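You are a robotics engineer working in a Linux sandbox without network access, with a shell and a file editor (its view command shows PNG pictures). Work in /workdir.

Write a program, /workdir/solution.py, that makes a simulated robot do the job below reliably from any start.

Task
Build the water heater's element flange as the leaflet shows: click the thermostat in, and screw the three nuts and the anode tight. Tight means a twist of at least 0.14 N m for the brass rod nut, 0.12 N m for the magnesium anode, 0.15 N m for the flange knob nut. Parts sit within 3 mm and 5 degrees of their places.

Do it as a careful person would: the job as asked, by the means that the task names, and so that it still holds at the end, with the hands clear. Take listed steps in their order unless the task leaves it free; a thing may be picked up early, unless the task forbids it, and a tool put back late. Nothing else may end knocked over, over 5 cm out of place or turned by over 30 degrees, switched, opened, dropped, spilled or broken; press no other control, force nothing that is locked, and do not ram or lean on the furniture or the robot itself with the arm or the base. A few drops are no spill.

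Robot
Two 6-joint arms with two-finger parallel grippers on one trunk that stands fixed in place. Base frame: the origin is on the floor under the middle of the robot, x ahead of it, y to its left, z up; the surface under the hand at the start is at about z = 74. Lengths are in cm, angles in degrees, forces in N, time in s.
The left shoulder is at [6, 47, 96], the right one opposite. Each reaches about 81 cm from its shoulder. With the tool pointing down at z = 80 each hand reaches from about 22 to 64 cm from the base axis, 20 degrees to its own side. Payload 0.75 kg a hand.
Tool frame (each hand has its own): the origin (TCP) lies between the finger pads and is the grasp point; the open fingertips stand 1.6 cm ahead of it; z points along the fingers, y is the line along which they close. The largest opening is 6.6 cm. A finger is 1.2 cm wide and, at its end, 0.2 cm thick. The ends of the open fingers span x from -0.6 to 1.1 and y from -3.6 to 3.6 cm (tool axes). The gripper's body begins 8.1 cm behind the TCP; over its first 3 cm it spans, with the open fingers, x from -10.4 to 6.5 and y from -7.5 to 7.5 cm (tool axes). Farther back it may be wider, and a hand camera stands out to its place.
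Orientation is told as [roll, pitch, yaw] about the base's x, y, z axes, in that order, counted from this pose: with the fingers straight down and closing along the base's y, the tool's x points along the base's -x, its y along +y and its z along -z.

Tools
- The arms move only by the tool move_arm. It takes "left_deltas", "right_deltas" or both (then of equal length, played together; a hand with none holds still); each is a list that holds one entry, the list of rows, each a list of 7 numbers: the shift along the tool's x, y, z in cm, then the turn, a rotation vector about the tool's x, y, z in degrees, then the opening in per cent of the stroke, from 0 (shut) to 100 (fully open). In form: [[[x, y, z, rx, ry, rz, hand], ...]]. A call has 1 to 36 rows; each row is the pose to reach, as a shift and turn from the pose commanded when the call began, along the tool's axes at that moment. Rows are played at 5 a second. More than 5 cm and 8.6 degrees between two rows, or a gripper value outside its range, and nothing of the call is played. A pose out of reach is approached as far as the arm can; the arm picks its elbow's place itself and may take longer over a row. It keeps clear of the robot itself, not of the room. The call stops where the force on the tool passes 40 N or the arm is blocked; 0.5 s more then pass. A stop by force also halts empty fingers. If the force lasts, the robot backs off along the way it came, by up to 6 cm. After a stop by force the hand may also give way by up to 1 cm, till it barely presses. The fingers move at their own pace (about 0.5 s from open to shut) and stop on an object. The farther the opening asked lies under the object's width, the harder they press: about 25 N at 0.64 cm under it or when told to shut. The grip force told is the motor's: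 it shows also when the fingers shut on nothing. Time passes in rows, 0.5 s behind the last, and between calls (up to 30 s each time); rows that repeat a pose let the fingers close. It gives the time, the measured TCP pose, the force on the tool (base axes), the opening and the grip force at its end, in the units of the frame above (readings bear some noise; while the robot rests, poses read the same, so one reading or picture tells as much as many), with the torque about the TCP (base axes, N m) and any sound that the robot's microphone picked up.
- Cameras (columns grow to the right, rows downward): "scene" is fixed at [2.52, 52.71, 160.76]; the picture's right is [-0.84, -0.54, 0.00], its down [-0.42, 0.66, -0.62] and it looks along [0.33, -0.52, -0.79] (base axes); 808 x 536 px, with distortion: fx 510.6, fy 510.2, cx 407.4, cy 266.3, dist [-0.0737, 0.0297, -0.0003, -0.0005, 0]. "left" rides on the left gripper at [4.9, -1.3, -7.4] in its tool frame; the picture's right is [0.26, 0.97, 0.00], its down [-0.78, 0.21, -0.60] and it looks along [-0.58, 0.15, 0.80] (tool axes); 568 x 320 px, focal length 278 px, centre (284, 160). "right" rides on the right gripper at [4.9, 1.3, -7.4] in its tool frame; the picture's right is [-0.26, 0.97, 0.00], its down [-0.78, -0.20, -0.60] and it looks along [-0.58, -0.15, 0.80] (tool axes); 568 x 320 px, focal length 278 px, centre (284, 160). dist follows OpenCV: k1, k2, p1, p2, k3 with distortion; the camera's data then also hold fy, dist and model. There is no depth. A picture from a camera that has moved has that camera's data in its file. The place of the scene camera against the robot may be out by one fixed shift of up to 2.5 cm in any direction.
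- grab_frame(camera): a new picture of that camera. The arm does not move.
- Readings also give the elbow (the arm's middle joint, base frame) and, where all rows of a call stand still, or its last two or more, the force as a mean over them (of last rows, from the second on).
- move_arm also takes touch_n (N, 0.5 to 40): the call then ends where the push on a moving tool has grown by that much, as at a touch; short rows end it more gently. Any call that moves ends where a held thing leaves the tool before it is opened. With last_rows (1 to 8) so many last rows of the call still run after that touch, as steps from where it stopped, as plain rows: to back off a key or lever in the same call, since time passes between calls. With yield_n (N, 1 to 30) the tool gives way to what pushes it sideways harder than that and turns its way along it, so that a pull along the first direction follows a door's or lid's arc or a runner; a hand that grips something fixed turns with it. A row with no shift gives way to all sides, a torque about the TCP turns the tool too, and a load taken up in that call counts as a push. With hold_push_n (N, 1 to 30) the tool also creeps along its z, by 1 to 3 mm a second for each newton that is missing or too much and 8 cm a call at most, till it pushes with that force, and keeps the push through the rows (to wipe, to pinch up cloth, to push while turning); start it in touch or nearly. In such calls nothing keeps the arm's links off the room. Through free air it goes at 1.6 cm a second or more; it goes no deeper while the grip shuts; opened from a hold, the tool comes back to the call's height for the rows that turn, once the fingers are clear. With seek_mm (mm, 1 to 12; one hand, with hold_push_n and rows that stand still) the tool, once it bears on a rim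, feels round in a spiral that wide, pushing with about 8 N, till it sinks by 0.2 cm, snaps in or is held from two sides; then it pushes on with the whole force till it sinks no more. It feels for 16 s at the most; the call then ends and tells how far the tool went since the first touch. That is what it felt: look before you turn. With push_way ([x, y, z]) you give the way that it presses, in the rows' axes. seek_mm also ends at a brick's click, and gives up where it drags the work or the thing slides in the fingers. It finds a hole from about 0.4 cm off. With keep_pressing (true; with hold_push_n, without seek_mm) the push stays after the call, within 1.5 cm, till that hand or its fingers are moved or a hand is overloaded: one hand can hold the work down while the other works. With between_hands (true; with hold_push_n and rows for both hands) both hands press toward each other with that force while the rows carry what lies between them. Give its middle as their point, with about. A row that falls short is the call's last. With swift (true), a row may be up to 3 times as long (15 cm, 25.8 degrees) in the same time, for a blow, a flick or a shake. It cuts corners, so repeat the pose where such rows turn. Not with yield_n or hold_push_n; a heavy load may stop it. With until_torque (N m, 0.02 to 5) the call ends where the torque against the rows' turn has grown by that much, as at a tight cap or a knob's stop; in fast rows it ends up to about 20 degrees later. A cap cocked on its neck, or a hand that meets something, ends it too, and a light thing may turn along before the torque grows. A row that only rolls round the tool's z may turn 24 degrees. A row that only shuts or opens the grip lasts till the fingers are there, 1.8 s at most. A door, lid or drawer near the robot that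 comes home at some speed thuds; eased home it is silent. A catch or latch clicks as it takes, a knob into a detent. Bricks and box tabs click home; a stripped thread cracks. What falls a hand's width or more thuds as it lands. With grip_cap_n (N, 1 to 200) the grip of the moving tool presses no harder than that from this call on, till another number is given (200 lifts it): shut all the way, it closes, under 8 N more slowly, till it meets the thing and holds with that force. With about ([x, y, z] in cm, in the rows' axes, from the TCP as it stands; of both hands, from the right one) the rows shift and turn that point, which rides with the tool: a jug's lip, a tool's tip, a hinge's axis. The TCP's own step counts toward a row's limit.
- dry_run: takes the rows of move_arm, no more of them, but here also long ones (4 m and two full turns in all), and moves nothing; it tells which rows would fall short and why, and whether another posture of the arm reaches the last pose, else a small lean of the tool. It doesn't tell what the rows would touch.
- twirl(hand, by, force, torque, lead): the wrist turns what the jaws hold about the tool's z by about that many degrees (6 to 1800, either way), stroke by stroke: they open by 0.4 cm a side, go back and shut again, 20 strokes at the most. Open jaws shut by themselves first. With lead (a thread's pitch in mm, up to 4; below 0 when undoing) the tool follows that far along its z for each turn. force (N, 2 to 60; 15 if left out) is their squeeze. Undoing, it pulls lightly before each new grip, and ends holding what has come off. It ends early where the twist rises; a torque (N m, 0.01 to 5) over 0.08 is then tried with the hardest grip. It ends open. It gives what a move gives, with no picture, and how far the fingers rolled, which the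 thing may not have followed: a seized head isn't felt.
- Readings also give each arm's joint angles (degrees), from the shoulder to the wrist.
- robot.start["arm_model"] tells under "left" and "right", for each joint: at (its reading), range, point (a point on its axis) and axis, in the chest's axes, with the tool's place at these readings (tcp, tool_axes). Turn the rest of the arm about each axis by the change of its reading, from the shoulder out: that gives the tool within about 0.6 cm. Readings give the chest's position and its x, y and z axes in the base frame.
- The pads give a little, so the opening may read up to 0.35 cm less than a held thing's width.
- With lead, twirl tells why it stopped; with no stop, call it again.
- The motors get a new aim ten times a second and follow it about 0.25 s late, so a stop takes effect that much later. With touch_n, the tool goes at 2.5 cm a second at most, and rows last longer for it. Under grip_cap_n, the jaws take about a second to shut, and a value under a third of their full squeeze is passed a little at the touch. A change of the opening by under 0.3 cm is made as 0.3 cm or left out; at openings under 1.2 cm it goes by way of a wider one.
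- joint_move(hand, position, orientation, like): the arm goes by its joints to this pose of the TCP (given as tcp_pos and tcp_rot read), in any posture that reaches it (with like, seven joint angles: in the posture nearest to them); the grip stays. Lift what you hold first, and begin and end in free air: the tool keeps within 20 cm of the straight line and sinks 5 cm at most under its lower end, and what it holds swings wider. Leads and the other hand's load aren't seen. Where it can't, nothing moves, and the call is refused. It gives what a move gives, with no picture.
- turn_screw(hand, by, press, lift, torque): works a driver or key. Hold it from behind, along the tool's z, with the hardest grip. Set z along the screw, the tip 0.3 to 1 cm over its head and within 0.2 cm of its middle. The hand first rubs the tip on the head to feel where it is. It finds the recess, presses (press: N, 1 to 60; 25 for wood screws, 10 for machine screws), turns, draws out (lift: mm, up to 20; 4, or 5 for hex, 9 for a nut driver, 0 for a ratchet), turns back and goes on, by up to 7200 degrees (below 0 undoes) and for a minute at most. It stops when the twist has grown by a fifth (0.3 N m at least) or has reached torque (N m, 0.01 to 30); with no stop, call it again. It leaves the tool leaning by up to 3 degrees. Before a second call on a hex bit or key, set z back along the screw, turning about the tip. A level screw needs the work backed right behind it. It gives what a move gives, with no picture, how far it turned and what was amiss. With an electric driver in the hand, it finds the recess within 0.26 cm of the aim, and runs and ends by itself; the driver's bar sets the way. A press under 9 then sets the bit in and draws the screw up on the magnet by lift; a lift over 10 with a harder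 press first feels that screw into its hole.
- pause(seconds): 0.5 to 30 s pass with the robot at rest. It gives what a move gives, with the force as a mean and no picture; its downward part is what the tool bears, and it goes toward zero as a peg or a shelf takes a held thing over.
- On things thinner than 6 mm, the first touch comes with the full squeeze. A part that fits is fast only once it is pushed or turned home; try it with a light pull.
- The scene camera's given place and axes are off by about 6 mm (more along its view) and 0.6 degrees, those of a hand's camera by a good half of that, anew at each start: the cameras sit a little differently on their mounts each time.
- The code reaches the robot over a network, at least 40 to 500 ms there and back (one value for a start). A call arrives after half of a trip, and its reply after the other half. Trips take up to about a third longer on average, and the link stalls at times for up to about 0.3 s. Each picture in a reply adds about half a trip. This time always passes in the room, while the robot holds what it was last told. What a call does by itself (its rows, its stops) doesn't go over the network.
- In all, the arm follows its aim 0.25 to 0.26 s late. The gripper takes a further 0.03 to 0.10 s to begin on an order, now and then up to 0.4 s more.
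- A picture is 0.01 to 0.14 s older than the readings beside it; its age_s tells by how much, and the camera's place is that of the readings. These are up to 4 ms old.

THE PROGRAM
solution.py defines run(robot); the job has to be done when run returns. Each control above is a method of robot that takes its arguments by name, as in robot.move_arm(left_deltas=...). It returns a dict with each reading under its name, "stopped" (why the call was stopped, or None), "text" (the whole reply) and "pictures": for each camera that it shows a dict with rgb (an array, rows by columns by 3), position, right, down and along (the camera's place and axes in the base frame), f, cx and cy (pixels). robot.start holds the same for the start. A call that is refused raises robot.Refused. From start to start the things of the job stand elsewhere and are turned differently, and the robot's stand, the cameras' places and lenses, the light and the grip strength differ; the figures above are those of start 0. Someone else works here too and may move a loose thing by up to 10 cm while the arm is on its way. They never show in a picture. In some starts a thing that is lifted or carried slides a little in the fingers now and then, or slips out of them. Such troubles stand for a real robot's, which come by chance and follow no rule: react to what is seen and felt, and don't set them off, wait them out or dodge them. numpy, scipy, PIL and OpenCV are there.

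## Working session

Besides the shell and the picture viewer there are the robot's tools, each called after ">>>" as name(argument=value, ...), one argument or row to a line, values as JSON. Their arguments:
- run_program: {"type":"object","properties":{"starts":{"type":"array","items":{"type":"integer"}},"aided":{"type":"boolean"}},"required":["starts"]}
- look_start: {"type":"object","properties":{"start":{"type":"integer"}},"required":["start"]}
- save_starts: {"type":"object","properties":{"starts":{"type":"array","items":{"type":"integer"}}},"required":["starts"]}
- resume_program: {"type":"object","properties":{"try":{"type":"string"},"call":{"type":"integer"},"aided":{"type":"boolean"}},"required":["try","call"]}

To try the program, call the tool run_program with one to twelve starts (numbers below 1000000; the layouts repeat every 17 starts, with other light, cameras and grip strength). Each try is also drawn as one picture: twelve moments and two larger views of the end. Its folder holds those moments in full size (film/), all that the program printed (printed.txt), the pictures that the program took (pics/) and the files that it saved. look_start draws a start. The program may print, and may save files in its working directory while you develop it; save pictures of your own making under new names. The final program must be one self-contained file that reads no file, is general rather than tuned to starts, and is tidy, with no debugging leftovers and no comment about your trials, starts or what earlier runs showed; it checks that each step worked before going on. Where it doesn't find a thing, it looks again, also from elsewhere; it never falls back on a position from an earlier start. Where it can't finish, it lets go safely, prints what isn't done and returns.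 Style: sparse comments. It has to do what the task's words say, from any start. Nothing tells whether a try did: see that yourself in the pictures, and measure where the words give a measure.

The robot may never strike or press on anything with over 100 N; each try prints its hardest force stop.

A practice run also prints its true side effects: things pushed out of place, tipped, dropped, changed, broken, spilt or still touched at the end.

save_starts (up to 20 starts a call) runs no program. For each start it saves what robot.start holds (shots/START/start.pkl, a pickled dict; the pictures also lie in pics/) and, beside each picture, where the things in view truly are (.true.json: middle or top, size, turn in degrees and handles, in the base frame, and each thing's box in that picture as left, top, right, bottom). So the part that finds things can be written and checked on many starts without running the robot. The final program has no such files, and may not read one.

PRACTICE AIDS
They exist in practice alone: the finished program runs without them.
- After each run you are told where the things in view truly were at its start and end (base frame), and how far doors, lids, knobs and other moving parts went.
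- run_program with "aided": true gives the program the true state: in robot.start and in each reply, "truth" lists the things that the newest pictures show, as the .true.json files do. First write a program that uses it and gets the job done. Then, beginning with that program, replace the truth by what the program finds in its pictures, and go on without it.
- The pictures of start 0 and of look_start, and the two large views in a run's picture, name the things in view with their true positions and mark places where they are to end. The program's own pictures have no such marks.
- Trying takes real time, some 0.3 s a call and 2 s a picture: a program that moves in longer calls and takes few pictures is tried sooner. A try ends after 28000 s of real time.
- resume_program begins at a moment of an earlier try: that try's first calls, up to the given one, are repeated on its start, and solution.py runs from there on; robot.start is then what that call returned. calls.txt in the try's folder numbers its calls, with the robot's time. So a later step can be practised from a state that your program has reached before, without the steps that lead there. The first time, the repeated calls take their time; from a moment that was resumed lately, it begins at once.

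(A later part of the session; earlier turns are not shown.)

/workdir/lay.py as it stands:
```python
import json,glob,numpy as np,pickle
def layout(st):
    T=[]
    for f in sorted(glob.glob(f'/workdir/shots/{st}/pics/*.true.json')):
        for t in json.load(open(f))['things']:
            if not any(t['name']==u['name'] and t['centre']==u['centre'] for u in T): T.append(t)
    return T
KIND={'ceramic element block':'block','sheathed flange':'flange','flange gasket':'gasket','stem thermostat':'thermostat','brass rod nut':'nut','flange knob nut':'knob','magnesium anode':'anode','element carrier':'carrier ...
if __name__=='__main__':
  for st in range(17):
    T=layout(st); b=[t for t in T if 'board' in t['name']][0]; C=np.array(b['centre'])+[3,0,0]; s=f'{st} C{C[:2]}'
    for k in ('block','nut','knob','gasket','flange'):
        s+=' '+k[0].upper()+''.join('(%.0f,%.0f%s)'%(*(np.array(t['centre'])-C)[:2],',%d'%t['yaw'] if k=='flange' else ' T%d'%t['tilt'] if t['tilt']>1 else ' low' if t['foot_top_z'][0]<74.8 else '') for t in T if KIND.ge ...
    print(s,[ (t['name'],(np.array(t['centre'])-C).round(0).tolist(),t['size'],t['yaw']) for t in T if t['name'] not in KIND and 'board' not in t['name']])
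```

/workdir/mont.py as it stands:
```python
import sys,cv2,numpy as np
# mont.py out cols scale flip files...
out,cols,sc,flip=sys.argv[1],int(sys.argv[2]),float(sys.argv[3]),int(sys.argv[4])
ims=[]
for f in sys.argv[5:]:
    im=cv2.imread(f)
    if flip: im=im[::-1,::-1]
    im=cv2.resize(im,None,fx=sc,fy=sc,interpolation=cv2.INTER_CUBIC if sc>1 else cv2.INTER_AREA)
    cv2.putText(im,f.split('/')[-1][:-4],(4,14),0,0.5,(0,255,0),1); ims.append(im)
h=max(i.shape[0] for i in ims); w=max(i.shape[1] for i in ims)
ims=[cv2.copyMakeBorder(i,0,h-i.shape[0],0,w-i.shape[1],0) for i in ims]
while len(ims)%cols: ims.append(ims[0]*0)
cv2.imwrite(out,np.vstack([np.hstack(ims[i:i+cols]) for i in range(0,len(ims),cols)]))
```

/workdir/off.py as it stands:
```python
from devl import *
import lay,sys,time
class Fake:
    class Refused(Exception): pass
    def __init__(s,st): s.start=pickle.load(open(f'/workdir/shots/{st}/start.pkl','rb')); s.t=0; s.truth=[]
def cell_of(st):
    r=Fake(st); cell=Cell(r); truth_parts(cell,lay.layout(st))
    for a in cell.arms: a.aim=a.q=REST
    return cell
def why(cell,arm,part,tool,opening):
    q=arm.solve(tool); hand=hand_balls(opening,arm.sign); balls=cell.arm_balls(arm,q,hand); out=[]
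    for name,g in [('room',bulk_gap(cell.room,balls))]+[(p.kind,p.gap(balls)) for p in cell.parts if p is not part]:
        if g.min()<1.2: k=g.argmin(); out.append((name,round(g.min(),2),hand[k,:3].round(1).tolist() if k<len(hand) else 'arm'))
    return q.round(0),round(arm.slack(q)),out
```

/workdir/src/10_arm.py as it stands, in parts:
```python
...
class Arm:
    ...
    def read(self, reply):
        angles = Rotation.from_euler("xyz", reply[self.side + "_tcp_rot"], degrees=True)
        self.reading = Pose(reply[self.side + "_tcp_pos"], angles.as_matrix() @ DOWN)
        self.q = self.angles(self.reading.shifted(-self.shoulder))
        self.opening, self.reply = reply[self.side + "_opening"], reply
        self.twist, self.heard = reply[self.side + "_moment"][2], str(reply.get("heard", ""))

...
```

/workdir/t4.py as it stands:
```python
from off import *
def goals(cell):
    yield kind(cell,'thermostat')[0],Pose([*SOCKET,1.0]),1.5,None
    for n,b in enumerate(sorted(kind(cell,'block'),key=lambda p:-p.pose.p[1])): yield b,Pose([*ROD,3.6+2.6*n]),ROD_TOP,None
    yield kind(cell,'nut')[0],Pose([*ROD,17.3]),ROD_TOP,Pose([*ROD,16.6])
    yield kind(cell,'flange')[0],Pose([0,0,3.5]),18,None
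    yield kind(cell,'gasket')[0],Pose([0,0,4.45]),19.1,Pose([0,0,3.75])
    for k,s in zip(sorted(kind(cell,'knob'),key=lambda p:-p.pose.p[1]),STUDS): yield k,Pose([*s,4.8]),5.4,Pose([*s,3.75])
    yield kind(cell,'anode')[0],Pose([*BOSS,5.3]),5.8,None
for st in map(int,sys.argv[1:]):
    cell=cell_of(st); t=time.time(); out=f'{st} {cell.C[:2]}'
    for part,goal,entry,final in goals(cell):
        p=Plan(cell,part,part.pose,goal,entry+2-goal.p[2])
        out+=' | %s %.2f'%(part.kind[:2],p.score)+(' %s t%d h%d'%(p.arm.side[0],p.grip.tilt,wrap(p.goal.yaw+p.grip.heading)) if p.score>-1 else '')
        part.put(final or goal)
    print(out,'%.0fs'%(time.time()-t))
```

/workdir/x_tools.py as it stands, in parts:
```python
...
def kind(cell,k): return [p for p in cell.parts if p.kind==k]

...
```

```bash
cd /workdir; ls runs; ls runs/023_start0 runs/024_start18; cat runs/023_start0/printed.txt | cut -c1-260 | tail -60; cat shots/0/pics/000_scene.true.json | head -c 3500
```

```text
002_start1
003_start6
004_start6
005_start0
006_start0
007_start0
007_start1
007_start4
008_start6
009_start6
010_start6
011_start0
012_start1
013_start1
014_start6
015_start0
016_start0
017_start0
018_start0
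019_start0
020_start0
021_start0
022_start0
023_start0
024_start18
024_start19
024_start20
024_start23
024_start25
024_start26
024_start28
024_start31
024_start33
runs/023_start0:
calls.txt
ck_b0.pkl
ck_b1.pkl
ck_b2.pkl
ck_b3.pkl
ck_b4.pkl
ck_nut.pkl
ck_nut_low.pkl
film
film.png
log.pkl
o000_pre.jpg
o001_held.jpg
o002_align.jpg
o003_align.jpg
o004_align.jpg
o005_align.jpg
o006_align.jpg
o007_align.jpg
o008_check.jpg
o009_check.jpg
o010_pre.jpg
o011_held.jpg
o012_align.jpg
o013_align.jpg
o014_align.jpg
o015_align.jpg
o016_align.jpg
o017_align.jpg
o018_check.jpg
o019_check.jpg
o020_pre.jpg
o021_held.jpg
o022_align.jpg
o023_align.jpg
o024_check.jpg
o025_check.jpg
o026_pre.jpg
o027_held.jpg
o028_align.jpg
o029_align.jpg
o030_check.jpg
o031_check.jpg
o032_pre.jpg
o033_held.jpg
o034_align.jpg
o035_align.jpg
o036_align.jpg
o037_align.jpg
o038_check.jpg
o039_check.jpg
o040_pre.jpg
o041_held.jpg
o042_align.jpg
o043_align.jpg
o044_align.jpg
o045_align.jpg
o046_check.jpg
o047_check.jpg
o048_pre.jpg
o049_held.jpg
o050_align.jpg
o051_align.jpg
o052_check.jpg
o053_check.jpg
pics
printed.txt
solution.py

runs/024_start18:
calls.txt
film
film.png
log.pkl
pics
printed.txt
solution.py
survey.pkl
 221 check (123.26 0.78) err [ 0.02 -0.02 -0.12] yaw 0.9/2.0 lean 0.4/0 [ 0.02 -0.02  4.38  0.24  0.31  0.93]
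 226 lower [-0.02  0.13  0.02  0.11  0.2   0.21]
CHECKPOINT b1 call 118
 231 plan block 0.89 left -180 42 -80.00
 238 pre (63.49 0.56) err [ 0.05  0.17 -0.05] yaw -141.0/219.0 lean 0.2/0
 241 arrive [ 0.04 -0.06  0.16 -0.36 -0.59 -0.14]
 242 shut 4.54 [ 0.01 -0.03  0.09 -0.14 -0.42 -0.27]
 244 held (95.81 0.73) err [ 0.13  0.21 -0.07] yaw -140.8/219.0 lean 0.3/1
 256 align (118.53 0.64) err [-0.07 -0.04 -0.04] yaw 100.0/100.0 lean 0.2/1 [-0.14 -0.06  0.07 -0.05 -0.12 -0.07] [-0.07 -0.04  0.26  0.04 -0.17  0.01]
 269 seek [-0.13  0.19  1.9   0.32 -0.31  0.87] ['right_elbow: [13.51, -30.0, 120.3]', "left joints allow a turn about the tool's z of: [100.0, -250.0]", 'chest position: [0.0, -0.0, 96.01]', 'chest axes: [[1.0, 0.0, 0.0], [0.0, 1.0, 0.0001], [0.0, -0.0001, 1.
 269 check (114.99 0.67) err [-0.03 -0.08 -0.1 ] yaw 100.9/101.0 lean 1.0/1 [-0.04  0.01  1.9  -0.87  0.4   0.86]
 273 lower [ 0.06  0.11 -0.09  0.25  0.15  0.08]
CHECKPOINT b2 call 140
 278 plan block 0.89 left 30 42 -80.00
 282 pre (76.03 0.67) err [ 0.01 -0.01 -0.03] yaw -123.0/237.0 lean 0.1/0
 286 arrive [ 0.24  0.03  0.19  0.1  -0.66  0.23]
 288 shut 4.54 [ 0.23  0.02  0.15  0.02 -0.57  0.37]
 290 held (91.83 0.67) err [ 0.04 -0.13 -0.04] yaw -123.2/236.0 lean 0.6/1
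 301 align (110.91 0.59) err [ 0.11 -0.16 -0.04] yaw -109.9/250.0 lean 0.8/2 [ 0.01 -0.1   0.03 -0.81 -0.51  0.02] [ 0.02 -0.27  0.06 -0.71 -0.34  0.07]
 307 align (105.85 0.56) err [ 0.08 -0.12 -0.11] yaw -109.7/250.0 lean 0.2/3 [-0.02 -0.19  0.04 -0.37  0.11 -0.04] [ 0.07 -0.12 -0.01 -0.12  0.12  0.25]
 330 seek [ 0.08 -0.03 -0.16 -1.13 -0.77  4.62] ["left joints allow a turn about the tool's z of: [110.0, -240.0]", 'the left tool went since the first touch: [-0.08, -0.03, -0.12]', 'chest position: [0.0, 0.01, 96.01]', 'chest axes: [[1.0, 0.0, 0.0], [0.0, 1.
 330 check (109.86 0.64) err [ 0.16 -0.15 -0.04] yaw -105.4/255.0 lean 2.8/0 [ 0.1  -0.2  -0.04 -2.21 -1.65  4.6 ]
CHECKPOINT b3 call 166
 335 plan block 0.89 left 150 42 290.00
 345 pre (71.53 0.63) err [-0.11  0.01 -0.01] yaw 53.0/53.0 lean 0.1/0
 349 arrive [-0.07 -0.09 -0.02 -0.24 -0.19 -0.03]
 350 shut 4.54 [-0.08 -0.14 -0.05 -0.39 -0.04  0.04]
 352 held (95.18 0.68) err [-0.18  0.05 -0.01] yaw 52.6/52.0 lean 1.3/1
 367 align (129.84 0.71) err [ 0.13 -0.16 -0.09] yaw 140.1/140.0 lean 1.0/1 [ 0.11 -0.21 -0.02  0.09 -1.22  0.01] [ 0.15 -0.06 -0.09  0.07 -0.95  0.11]
 374 align (130.97 0.70) err [ 0.17 -0.13 -0.08] yaw 140.3/140.0 lean 0.5/2 [ 0.03 -0.16  0.03 -0.11 -0.58  0.04] [-0.02 -0.13  0.02  0.02 -0.47  0.31]
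 395 seek [ 0.23  0.1  -0.17 -0.72 -1.5   1.18] ["left joints allow a turn about the tool's z of: [120.0, -230.0]", 'the left tool went since the first touch: [0.04, 0.11, -0.04]', 'chest position: [-0.01, 0.01, 96.01]', 'chest axes: [[1.0, 0.0, 0.0002], [0.0,
 395 check (119.92 0.69) err [ 0.01 -0.06 -0.04] yaw 141.2/141.0 lean 1.9/0 [ 0.11 -0.01 -0.04 -1.93  0.12  1.18]
CHECKPOINT b4 call 193
 401 plan nut 0.89 left 120 40 -50.00
 407 pre (31.26 0.54) err [ 0.02  0.05 -0.01] yaw 104.0/104.0 lean 0.1/0
 411 arrive [-0.12  0.    0.13 -0.01  0.32 -0.1 ]
 412 shut 2.24 [-0.01 -0.    0.1   0.    0.2  -0.04]
 414 held (40.82 0.64) err [-0.05 -0.04 -0.08] yaw 103.8/108.0 lean 0.8/1
 432 align (56.44 0.66) err [ 0.12  0.03 -0.06] yaw -170.0/195.0 lean 1.1/1 [-0.   -0.04  0.05 -0.88 -0.59  0.05] [ 0.02  0.02 -0.06 -1.04 -0.33  0.02]
 451 seek [ 0.03  0.28 -0.13 -2.46 -1.6  -0.47] ["left joints allow a turn about the tool's z of: [170.0, -180.0]", 'the left tool went since the first touch: [-0.05, 0.1, 0.0]', 'chest position: [0.02, -0.02, 96.01]', 'chest axes: [[1.0, 0.0, -0.0002], [0.0, 
 451 check (49.05 0.59) err [ 0.06 -0.01 -0.05] yaw -170.5/196.0 lean 3.0/0 [ 0.08  0.16 -0.05 -2.52 -1.62 -0.49]
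CHECKPOINT nut call 216
left 0 130 40
11.9s [ 0.07 -0.06 -0.06] a 130 [ 0.22  0.36 -0.7   0.84  0.04  0.69] 6.6 2.3 F[-10.2, 7.6, -0.5] M[-0.09, -0.06, 0.12] []  back -0.09 z 17.26 T [ 0.1  1.4 17.2] yaw -13.0 tilt 0 
12.5s [ 0.15  0.13 -0.1 ] a 131 [ 0.1   0.23 -0.56  0.98 -0.1   0.68] 6.5 2.27 F[-3.8, 1.9, -0.7] M[0.07, -0.04, -0.01] []  back -0.05 z 17.23  
11.8s [-0.04 -0.13 -0.04] a 130 [ 0.18  0.34 -0.67  1.06 -0.16  0.68] 7.1 2.27 F[-8.3, 5.5, -0.6] M[-0.1, -0.12, 0.13] []  back -0.08 z 17.19  
11.8s [-0.    0.04 -0.03] a 131 [ 0.24  0.4  -0.73  1.02 -0.05  0.76] 6.8 2.46 F[-9.0, 5.8, -0.2] M[-0.15, -0.1, 0.14] []  back -0.07 z 17.16  
11.8s [ 0.08  0.07 -0.  ] a 131 [ 0.19  0.32 -0.62  0.97 -0.11  0.66] 7.0 2.3 F[-9.1, 6.5, 0.0] M[-0.1, -0.09, 0.1] []  back -0.07 z 17.12 T [ 0.1  1.4 17.1] yaw -107.0 tilt 0 
12.1s [-0.1  -0.1   0.01] a 131 [ 0.21  0.34 -0.6   0.94  0.    0.74] 7.1 2.43 F[-9.6, 8.2, 0.9] M[-0.14, -0.11, 0.13] []  back -0.10 z 17.08  
11.8s [0.06 0.11 0.07] a 130 [ 0.2   0.34 -0.63  1.06 -0.16  0.69] 6.2 2.3 F[-9.6, 8.0, 0.6] M[-0.07, -0.08, 0.08] []  back -0.07 z 17.05  
11.9s [-0.06 -0.14 -0.01] a 130 [ 0.22  0.37 -0.65  0.96 -0.29  0.49] 6.7 2.46 F[-9.4, 5.6, -0.4] M[-0.12, -0.08, 0.1] []  back -0.06 z 17.01  
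11.8s [0.01 0.07 0.1 ] a 130 [ 0.16  0.3  -0.54  0.93 -0.18  0.57] 5.9 2.3 F[-8.1, 5.8, 0.4] M[-0.08, -0.14, 0.11] []  back -0.07 z 16.97 T [ 0.1  1.4 17. ] yaw 164.0 tilt 0 
12.1s [-0.05  0.07  0.06] a 131 [ 0.2   0.34 -0.59  0.82  0.01  0.65] 7.1 2.43 F[-10.2, 8.2, 0.9] M[-0.08, -0.1, 0.08] []  back -0.06 z 16.94  
11.8s [ 0.03 -0.09  0.04] a 130 [ 0.15  0.27 -0.49  0.8  -0.18  0.46] 6.7 2.3 F[-9.5, 6.7, 0.4] M[-0.04, -0.11, 0.14] []  back -0.09 z 16.90  
11.9s [0.03 0.09 0.11] a 130 [ 0.15  0.28 -0.5   0.72 -0.11  0.46] 6.8 2.43 F[-8.6, 7.2, 0.1] M[-0.04, -0.13, 0.11] []  back -0.06 z 16.87  
11.8s [ 0.04  0.03 -0.07] a 130 [ 0.13  0.27 -0.41  0.75 -0.24  0.36] 7.1 2.3 F[-7.2, 5.2, 0.6] M[-0.15, -0.13, 0.13] []  back -0.05 z 16.83 T [ 0.1  1.4 16.9] yaw 73.0 tilt 0 
12.1s [-0.18 -0.01 -0.03] a 131 [ 0.13  0.25 -0.37  0.82  0.01  0.65] 6.9 2.3 F[-8.3, 6.7, -0.3] M[-0.09, 0.0, 0.11] []  back -0.09 z 16.79  
11.7s [ 0.01  0.02 -0.05] a 130 [ 0.06  0.21 -0.43  0.6  -0.12  0.36] 7.1 2.43 F[-9.7, 7.8, -0.6] M[-0.07, -0.07, 0.14] []  back -0.03 z 16.76  
11.9s [ 0.   -0.01  0.02] a 130 [ 0.11  0.24 -0.35  0.54 -0.18  0.26] 6.5 2.3 F[-10.3, 7.4, 0.1] M[-0.03, -0.05, 0.12] []  back -0.11 z 16.72  
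CHECKPOINT nut_low call 257
{"time_s": 0.0, "things": [{"name": "ceramic element block", "centre": [56.4, 29.4, 76.2], "size": [4.6, 4.6, 2.6], "yaw": 129.0, "tilt": 0, "foot_top_z": [74.9, 77.5], "box": [224, 322, 252, 350]}, {"name": "ceramic element block", "centre": [23.7, 3.9, 76.2], "size": [4.6, 4.6, 2.6], "yaw": -37.0, "tilt": 0, "foot_top_z": [74.9, 77.5], "box": [447, 308, 466, 333]}, {"name": "ceramic element block", "centre": [28.7, 36.1, 76.2], "size": [4.6, 4.6, 2.6], "yaw": -136.0, "tilt": 0, "foot_top_z": [74.9, 77.5], "box": [316, 429, 346, 461]}, {"name": "ceramic element block", "centre": [53.0, 20.3, 76.2], "size": [4.6, 4.6, 2.6], "yaw": 147.0, "tilt": 0, "foot_top_z": [74.9, 77.5], "box": [270, 298, 296, 323]}, {"name": "ceramic element block", "centre": [46.0, 40.2, 76.2], "size": [4.6, 4.6, 2.6], "yaw": 49.0, "tilt": 0, "foot_top_z": [74.9, 77.5], "box": [223, 394, 253, 425]}, {"name": "sheathed flange", "centre": [45.5, -19.0, 82.7], "size": [16.3, 16.3, 15.6], "yaw": -90.0, "tilt": 0, "foot_top_z": [74.9, 90.4], "box": [401, 155, 455, 236]}, {"name": "flange gasket", "centre": [32.8, -39.6, 75.5], "size": [11.2, 11.2, 1.2], "yaw": -108.0, "tilt": 0, "foot_top_z": [74.9, 76.1], "box": [485, 161, 532, 196]}, {"name": "stem thermostat", "centre": [34.5, 36.5, 81.1], "size": [2.6, 2.0, 12.5], "yaw": -90.0, "tilt": 0, "foot_top_z": [74.9, 87.4], "box": [289, 401, 313, 440]}, {"name": "brass rod nut", "centre": [45.9, 28.6, 75.6], "size": [2.5, 2.5, 1.4], "yaw": 14.0, "tilt": 0, "foot_top_z": [74.9, 76.3], "box": [276, 354, 290, 368]}, {"name": "flange knob nut", "centre": [24.8, -14.8, 76.1], "size": [2.6, 2.6, 2.4], "yaw": 125.0, "tilt": 0, "foot_top_z": [74.9, 77.3], "box": [486, 249, 498, 263]}, {"name": "flange knob nut", "centre": [32.5, -25.7,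 76.1], "size": [2.6, 2.6, 2.4], "yaw": -97.0, "tilt": 0, "foot_top_z": [74.9, 77.3], "box": [478, 204, 490, 218]}, {"name": "magnesium anode", "centre": [50.5, -33.5, 84.2], "size": [2.1, 2.1, 18.5], "yaw": -90.0, "tilt": 0, "foot_top_z": [74.9, 93.4], "box": [430, 102, 443, 156]}, {"name": "element carrier", "centre": [43.5, 2.5, 83.8], "size": [18.0, 12.0, 17.9], "yaw": -90.0, "tilt": 0, "foot_top_z": [74.9, 92.7], "box": [325, 249, 421, 307]}, {"name": "heater flange work board", "centre": [40.5, 2.5, 76.7], "size": [90.0, 36.0, 5.4], "yaw": -90.0, "tilt": 0, "foot_top_z": [74.0, 79.4], "box": [161, 139, 550, 530]}]}
```

View /workdir/start0/pics/000_scene.png

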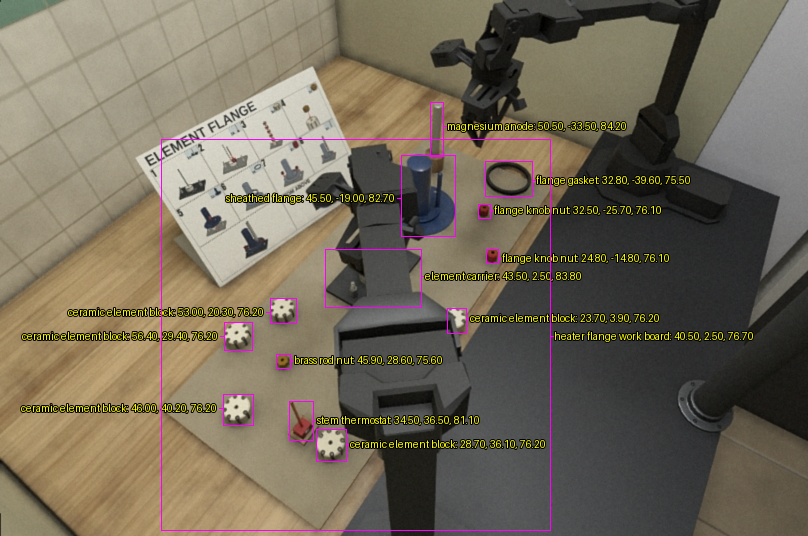

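```bash
cd /workdir; ls tmp | head -50; ls runs/002_start1/pics | head -30; ls runs/004_start6 runs/003_start6 | head -80; cat dev.py
```

```text
a.png
b.png
c.png
calib.pkl
m0.png
m1.png
m2.png
m3.png
000_left.json
000_left.png
000_right.json
000_right.png
000_scene.json
000_scene.png
005_left.json
005_left.png
007_left.json
007_left.png
009_left.json
009_left.png
011_left.json
011_left.png
014_left.json
014_left.png
016_left.json
016_left.png
018_left.json
018_left.png
021_left.json
021_left.png
runs/003_start6:
calls.txt
film
film.png
leaf0.pkl
leaf0.png
leaf1.pkl
leaf1.png
leaf2.pkl
leaf2.png
leaf3.pkl
leaf3.png
leaf4.pkl
leaf4.png
leaf5.pkl
leaf5.png
leaf6.pkl
leaf6.png
leaf7.pkl
leaf7.png
leaf8.pkl
leaf8.png
leaf9.pkl
leaf9.png
pics
printed.txt
solution.py

runs/004_start6:
an0.pkl
an0.png
blk0.pkl
blk0.png
blk1.pkl
blk1.png
calls.txt
car0.pkl
car0.png
car1.pkl
car1.png
car2.pkl
car2.png
car3.pkl
car3.png
car4.pkl
car4.png
car5.pkl
car5.png
film
film.png
fl0.pkl
fl0.png
fl1.pkl
fl1.png
fl2.pkl
fl2.png
fl3.pkl
fl3.png
ga0.pkl
ga0.png
kn0.pkl
kn0.png
kn1.pkl
kn1.png
nut0.pkl
nut0.png
nut1.pkl
nut1.png
pics
printed.txt
solution.py
th0.pkl
th0.png
th1.pkl
th1.png
th2.pkl
th2.png
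import pickle,glob,time,sys,json
def load(*names):
    for n in names: exec(compile(open(f'/workdir/src/{n}.py').read(),n,'exec'),G)
def overlay(edges,scale=2,flip=True,crop=None,label=''):
    import cv2,numpy as np
    v=edges.view; im=cv2.resize(v.rgb[:,:,::-1],None,fx=scale,fy=scale,interpolation=cv2.INTER_CUBIC)
    for i,u in enumerate(edges.pixels):
        ok=hasattr(edges,'offset') and abs(edges.offset[i])<1.1 and edges.strength[i]>0.3
        q=(u+0.5)*scale-0.5
        cv2.circle(im,(int(q[0]*16),int(q[1]*16)),int(0.9*16),(0,255,0) if ok else (255,0,255),-1,cv2.LINE_AA,4)
    if crop is not None: im=im[crop[1]*scale:crop[3]*scale,crop[0]*scale:crop[2]*scale]
    if flip: im=im[::-1,::-1]
    im=np.ascontiguousarray(im); cv2.putText(im,label,(4,16),0,0.55,(0,255,255),1)
    return im
def sheet(ims,cols,name='/workdir/tmp/a.png'):
    import cv2,numpy as np
    h=max(i.shape[0] for i in ims); w=max(i.shape[1] for i in ims)
    ims=[cv2.copyMakeBorder(i,0,h-i.shape[0],0,w-i.shape[1],0) for i in ims]
    while len(ims)%cols: ims.append(ims[0]*0)
    cv2.imwrite(name,np.vstack([np.hstack(ims[i:i+cols]) for i in range(0,len(ims),cols)]))
```

```bash
cd /workdir; python mont.py tmp/a.png 3 1.1 1 runs/003_start6/leaf{0,1,2,3,4,5}.png; python mont.py tmp/b.png 3 1.1 1 runs/004_start6/{an0,blk0,blk1,fl0,fl1,fl2,kn0,kn1,nut0}.png
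```

```text
(no output)
```

View /workdir/tmp/a.png

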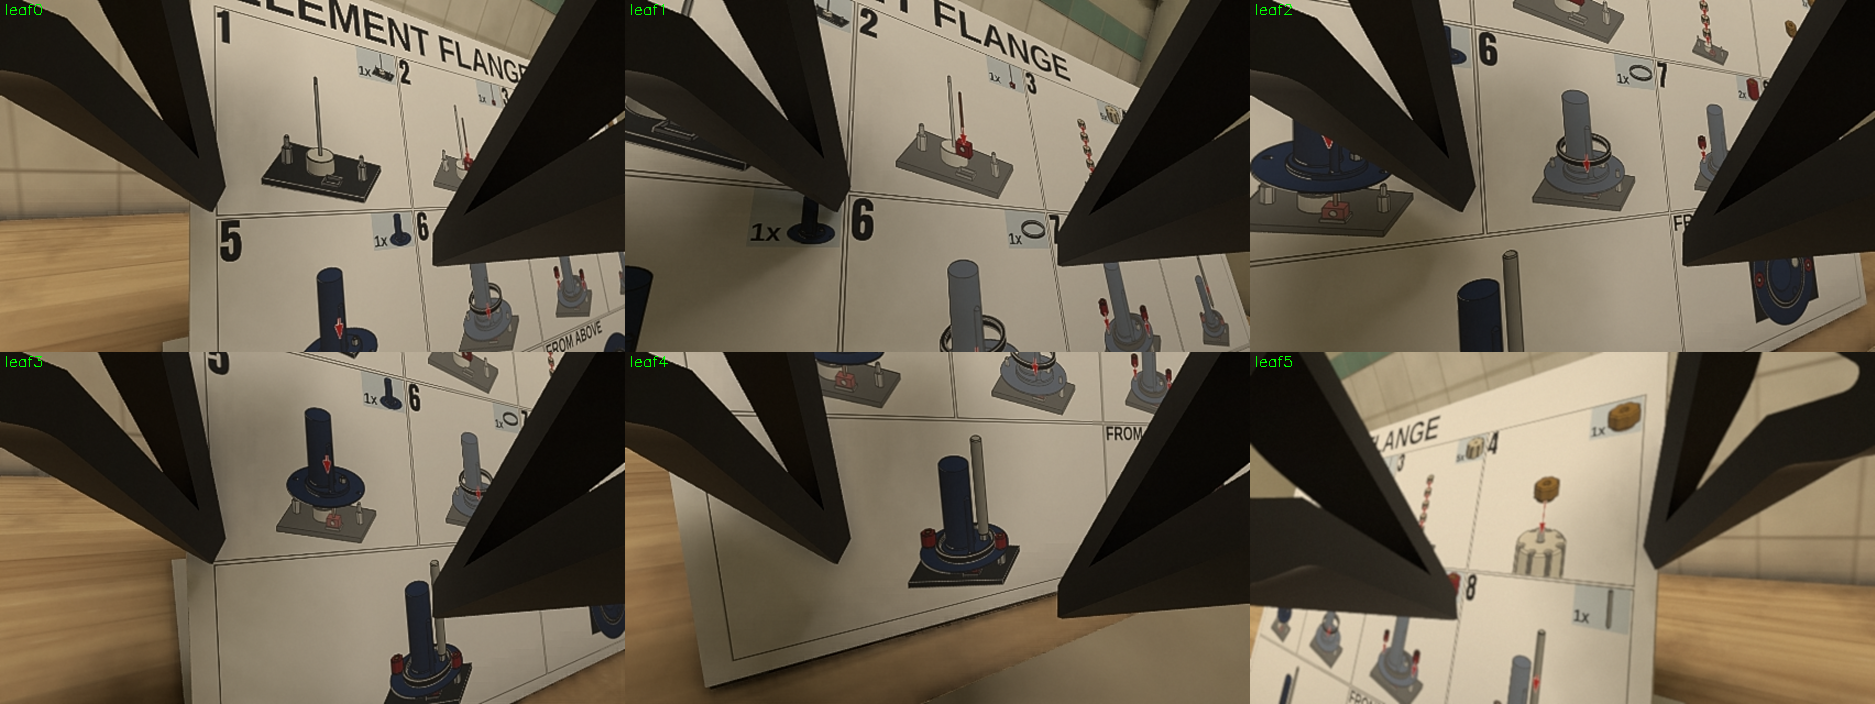

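View /workdir/tmp/b.png

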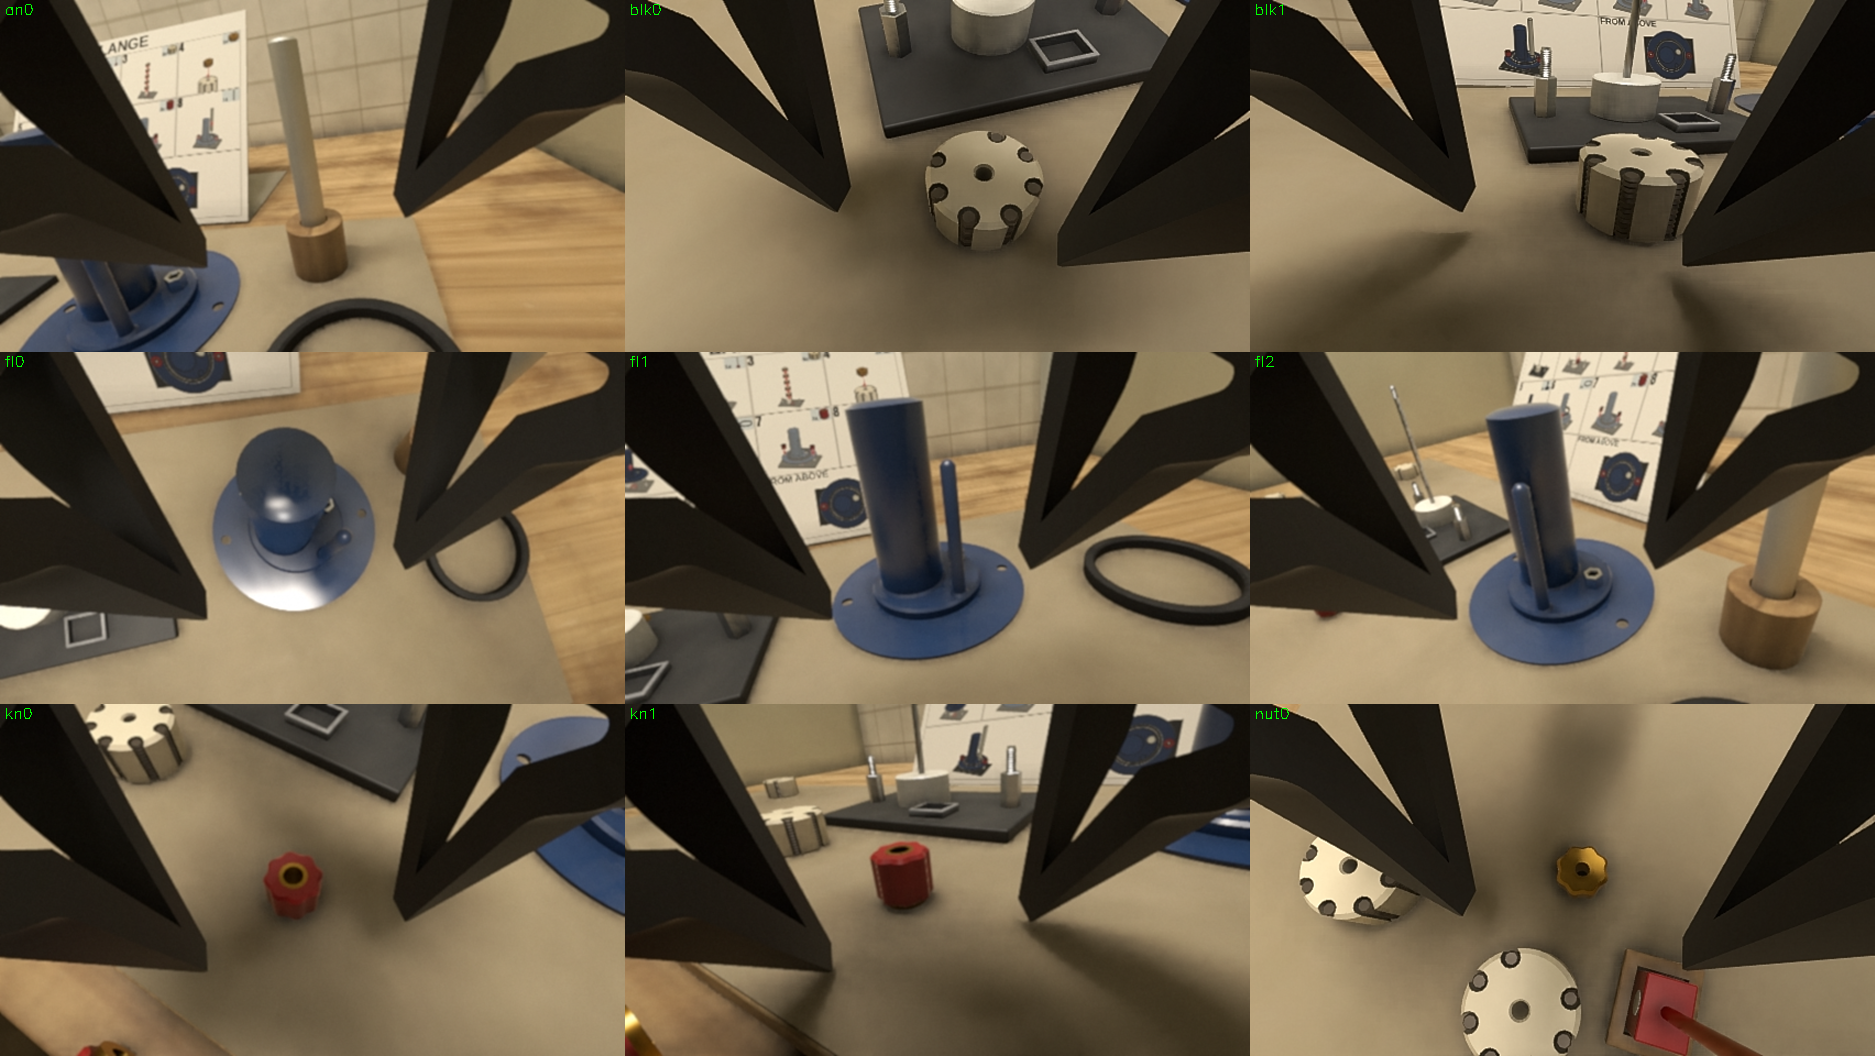

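```bash
cd /workdir; python - <<'EOF'
import lay,numpy as np
sig=[]
for st in range(17):
    T=lay.layout(st); n=[t for t in T if t['name']=='brass rod nut'][0]; sig.append([round(v,1) for v in n['centre'][:2]])
s=open('x_tools.py').read()
if 'SIG=' not in s:
    s+='\nSIG=%s\n'%sig+'''def layout_no(cell):
    p=(kind(cell,'nut')[0].middle+cell.C)[:2]; return int(np.linalg.norm(np.array(SIG)-p,axis=1).argmin())
'''
    open('x_tools.py','w').write(s)
print(sig)
EOF
python lay.py | cut -c1-200; python t4.py 0 5 12 13
```

```text
[[45.9, 28.6], [61.0, 3.4], [55.0, 35.7], [40.2, 6.9], [60.4, 15.9], [35.4, 44.7], [39.1, 31.6], [59.5, 24.1], [36.6, 4.3], [51.8, 36.8], [49.8, 22.2], [31.0, 24.5], [32.6, 35.5], [38.4, 39.8], [29.8, 5.2], [39.7, 0.1], [40.8, 14.4]]
0 C[43.5  2.5] B(13,27)(-20,1)(-15,34)(10,18)(2,38) N(2,26) K(-19,-17)(-11,-28) G(-11,-42) F(2,-22,-90) []
1 C[48.5  2.5] B(10,30)(-22,2 T24)(-2,38)(8,19)(-1,28) N(12,1) K(-20,14)(-16,-42) G(-18,-25) F(2,-22,-90) [('element flange leaflet', [30.0, 6.0, 11.0], [42.0, 19.3, 26.5], -96.0)]
2 C[43.5  2.5] B(-7,40)(-13,-3)(-5,17)(-9,26)(-15,34) N(12,33) K(-20,7)(-20,-31) G(-5,-45 T9) F(2,-21,103) [('element flange leaflet', [30.0, 8.0, 11.0], [42.0, 19.3, 26.5], -99.0)]
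3 C[53.5  2.5] B(-17,14)(-11,25)(10,28)(-16,34)(-22,21 T16) N(-13,4) K(12,-35)(-9,-2) G(1,-46 T8) F(2,-22,-90) []
4 C[53.5 -2.5] B(-16,-6)(3,36)(-21,32)(4,26)(-5,43) N(7,18) K(-16,-19)(-13,1) G(-8,-40) F(-4,-21,1) []
5 C[48.5  2.5] B(4,32)(-3,39)(12,2)(-9,26)(-19,8) N(-13,42) K(-14,1)(-19,-7) G(-8,-41) F(2,-22,-90) []
6 C[43.5  2.5] B(-19,20)(-18,38)(-11,5)(5,32)(-4,35) N(-4,29) K(-24,-5 T90)(-14,-7) G(-4,-40) F(2,-22,-90) [('element flange leaflet', [27.0, -4.0, 11.0], [42.0, 19.3, 26.5], -92.0)]
7 C[48.5  2.5] B(-19,1)(-17,25)(-12,7)(-1,29)(7,29) N(11,22) K(-16,-37)(11,-9) G(-3,-44) F(2,-22,-90) []
8 C[48.5 -2.5] B(-5,40)(-16,-7)(-19,36)(-10,14)(3,34) N(-12,7) K(-2,17)(18,-24 T90) G(-16,-35) F(2,-22,-90) [('element flange leaflet', [28.0, 7.0, 11.0], [42.0, 19.3, 26.5], -94.0)]
9 C[43.5  2.5] B(2,29)(-6,39)(13,6)(-10,20)(-13,-3) N(8,34) K(12,-3)(-16,11) G(-17,-36) F(0,-24,80) []
10 C[48.5  2.5] B(1,36)(-10,-2)(14,-4)(-21,32)(-15,39) N(1,20) K(-16,-34)(-17,-2) G(-18,-24) F(4,-20,164) []
11 C[53.5  2.5] B(2,17)(12,9)(-16,36)(3,37)(-16,6) N(-22,22 T90) K(-20,-10)(2,-45) G(-16,-30) F(5,-22,-78) []
12 C[48.5  2.5] B(-11,23)(-1,21)(-5,43)(-17,-2)(8,25) N(-16,33) K(-12,-43)(7,-44) G(-17,-32) F(2,-22,-90) []
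13 C[43.5  2.5] B(-20,-1)(-6,25)(-11,3)(4,19)(-21,24) N(-5,37) K(-7,16)(6,-41) G(-6,-44) F(6,-22,8) []
14 C[48.5  2.5] B(-10,25)(-3,23)(-22,24 T19)(-12,4)(0,34) N(-19,3) K(-12,-3)(-24,-28 T90) G(-11,-41) F(-6,-21,-3) [('element flange leaflet', [31.0, 5.0, 11.0], [42.0, 19.3, 26.5], -94.0)]
15 C[48.5  2.5] B(-17,11)(12,-4)(6,34)(13,18)(1,24) N(-9,-2) K(-16,-1)(-20,-26) G(-11,-40) F(2,-22,-90) [('element flange leaflet', [30.0, -8.0, 11.0], [42.0, 19.3, 26.5], -96.0)]
16 C[48.5 -2.5] B(15,29)(-19,5)(12,8)(-23,12 T15)(7,35) N(-8,17) K(-18,-31)(-14,-14) G(-12,-45 T9) F(4,-24,-13) []
0 [43.5  2.5] | th 0.42 l t30 h0 | bl 0.88 l t42 h-110 | bl 0.73 l t35 h-80 | bl 0.89 l t42 h-80 | bl 0.89 l t42 h-80 | bl 0.89 r t42 h40 | nu 0.89 l t40 h-40 | fl 0.88 r t52 h90 | ga 0.80 r t42 h70 | kn 0.78 l t42 h-130 | kn 0.88 r t42 h20 | an 0.93 r t32 h50 6s
5 [48.5  2.5] | th 0.48 l t36 h0 | bl 0.88 l t42 h-80 | bl 0.89 l t42 h-80 | bl 0.88 l t42 h-70 | bl 0.91 r t35 h50 | bl 0.47 l t42 h-60 | nu 0.85 l t32 h-50 | fl 0.88 r t52 h70 | ga 0.83 r t48 h70 | kn 0.89 l t42 h-70 | kn 0.89 r t42 h80 | an 0.93 r t40 h50 6s
12 [48.5  2.5] | th 0.48 l t36 h0 | bl 0.88 l t42 h-80 | bl 0.89 l t42 h-79 | bl 0.88 l t42 h-70 | bl 0.89 l t42 h-70 | bl 0.89 r t42 h50 | nu 0.85 l t32 h-50 | fl 0.88 r t52 h70 | ga 0.83 r t48 h70 | kn -1.00 | kn 0.89 r t42 h80 | an 0.93 r t40 h50 5s
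13 [43.5  2.5] | th 0.42 l t30 h0 | bl 0.88 l t42 h-110 | bl 0.83 l t35 h-80 | bl 0.89 l t42 h-80 | bl 0.89 r t35 h50 | bl 0.89 r t42 h40 | nu 0.88 l t40 h-40 | fl 0.89 r t52 h30 | ga 0.85 r t48 h80 | kn 0.89 l t42 h-130 | kn 0.89 r t42 h20 | an 0.93 r t32 h50 6s
```

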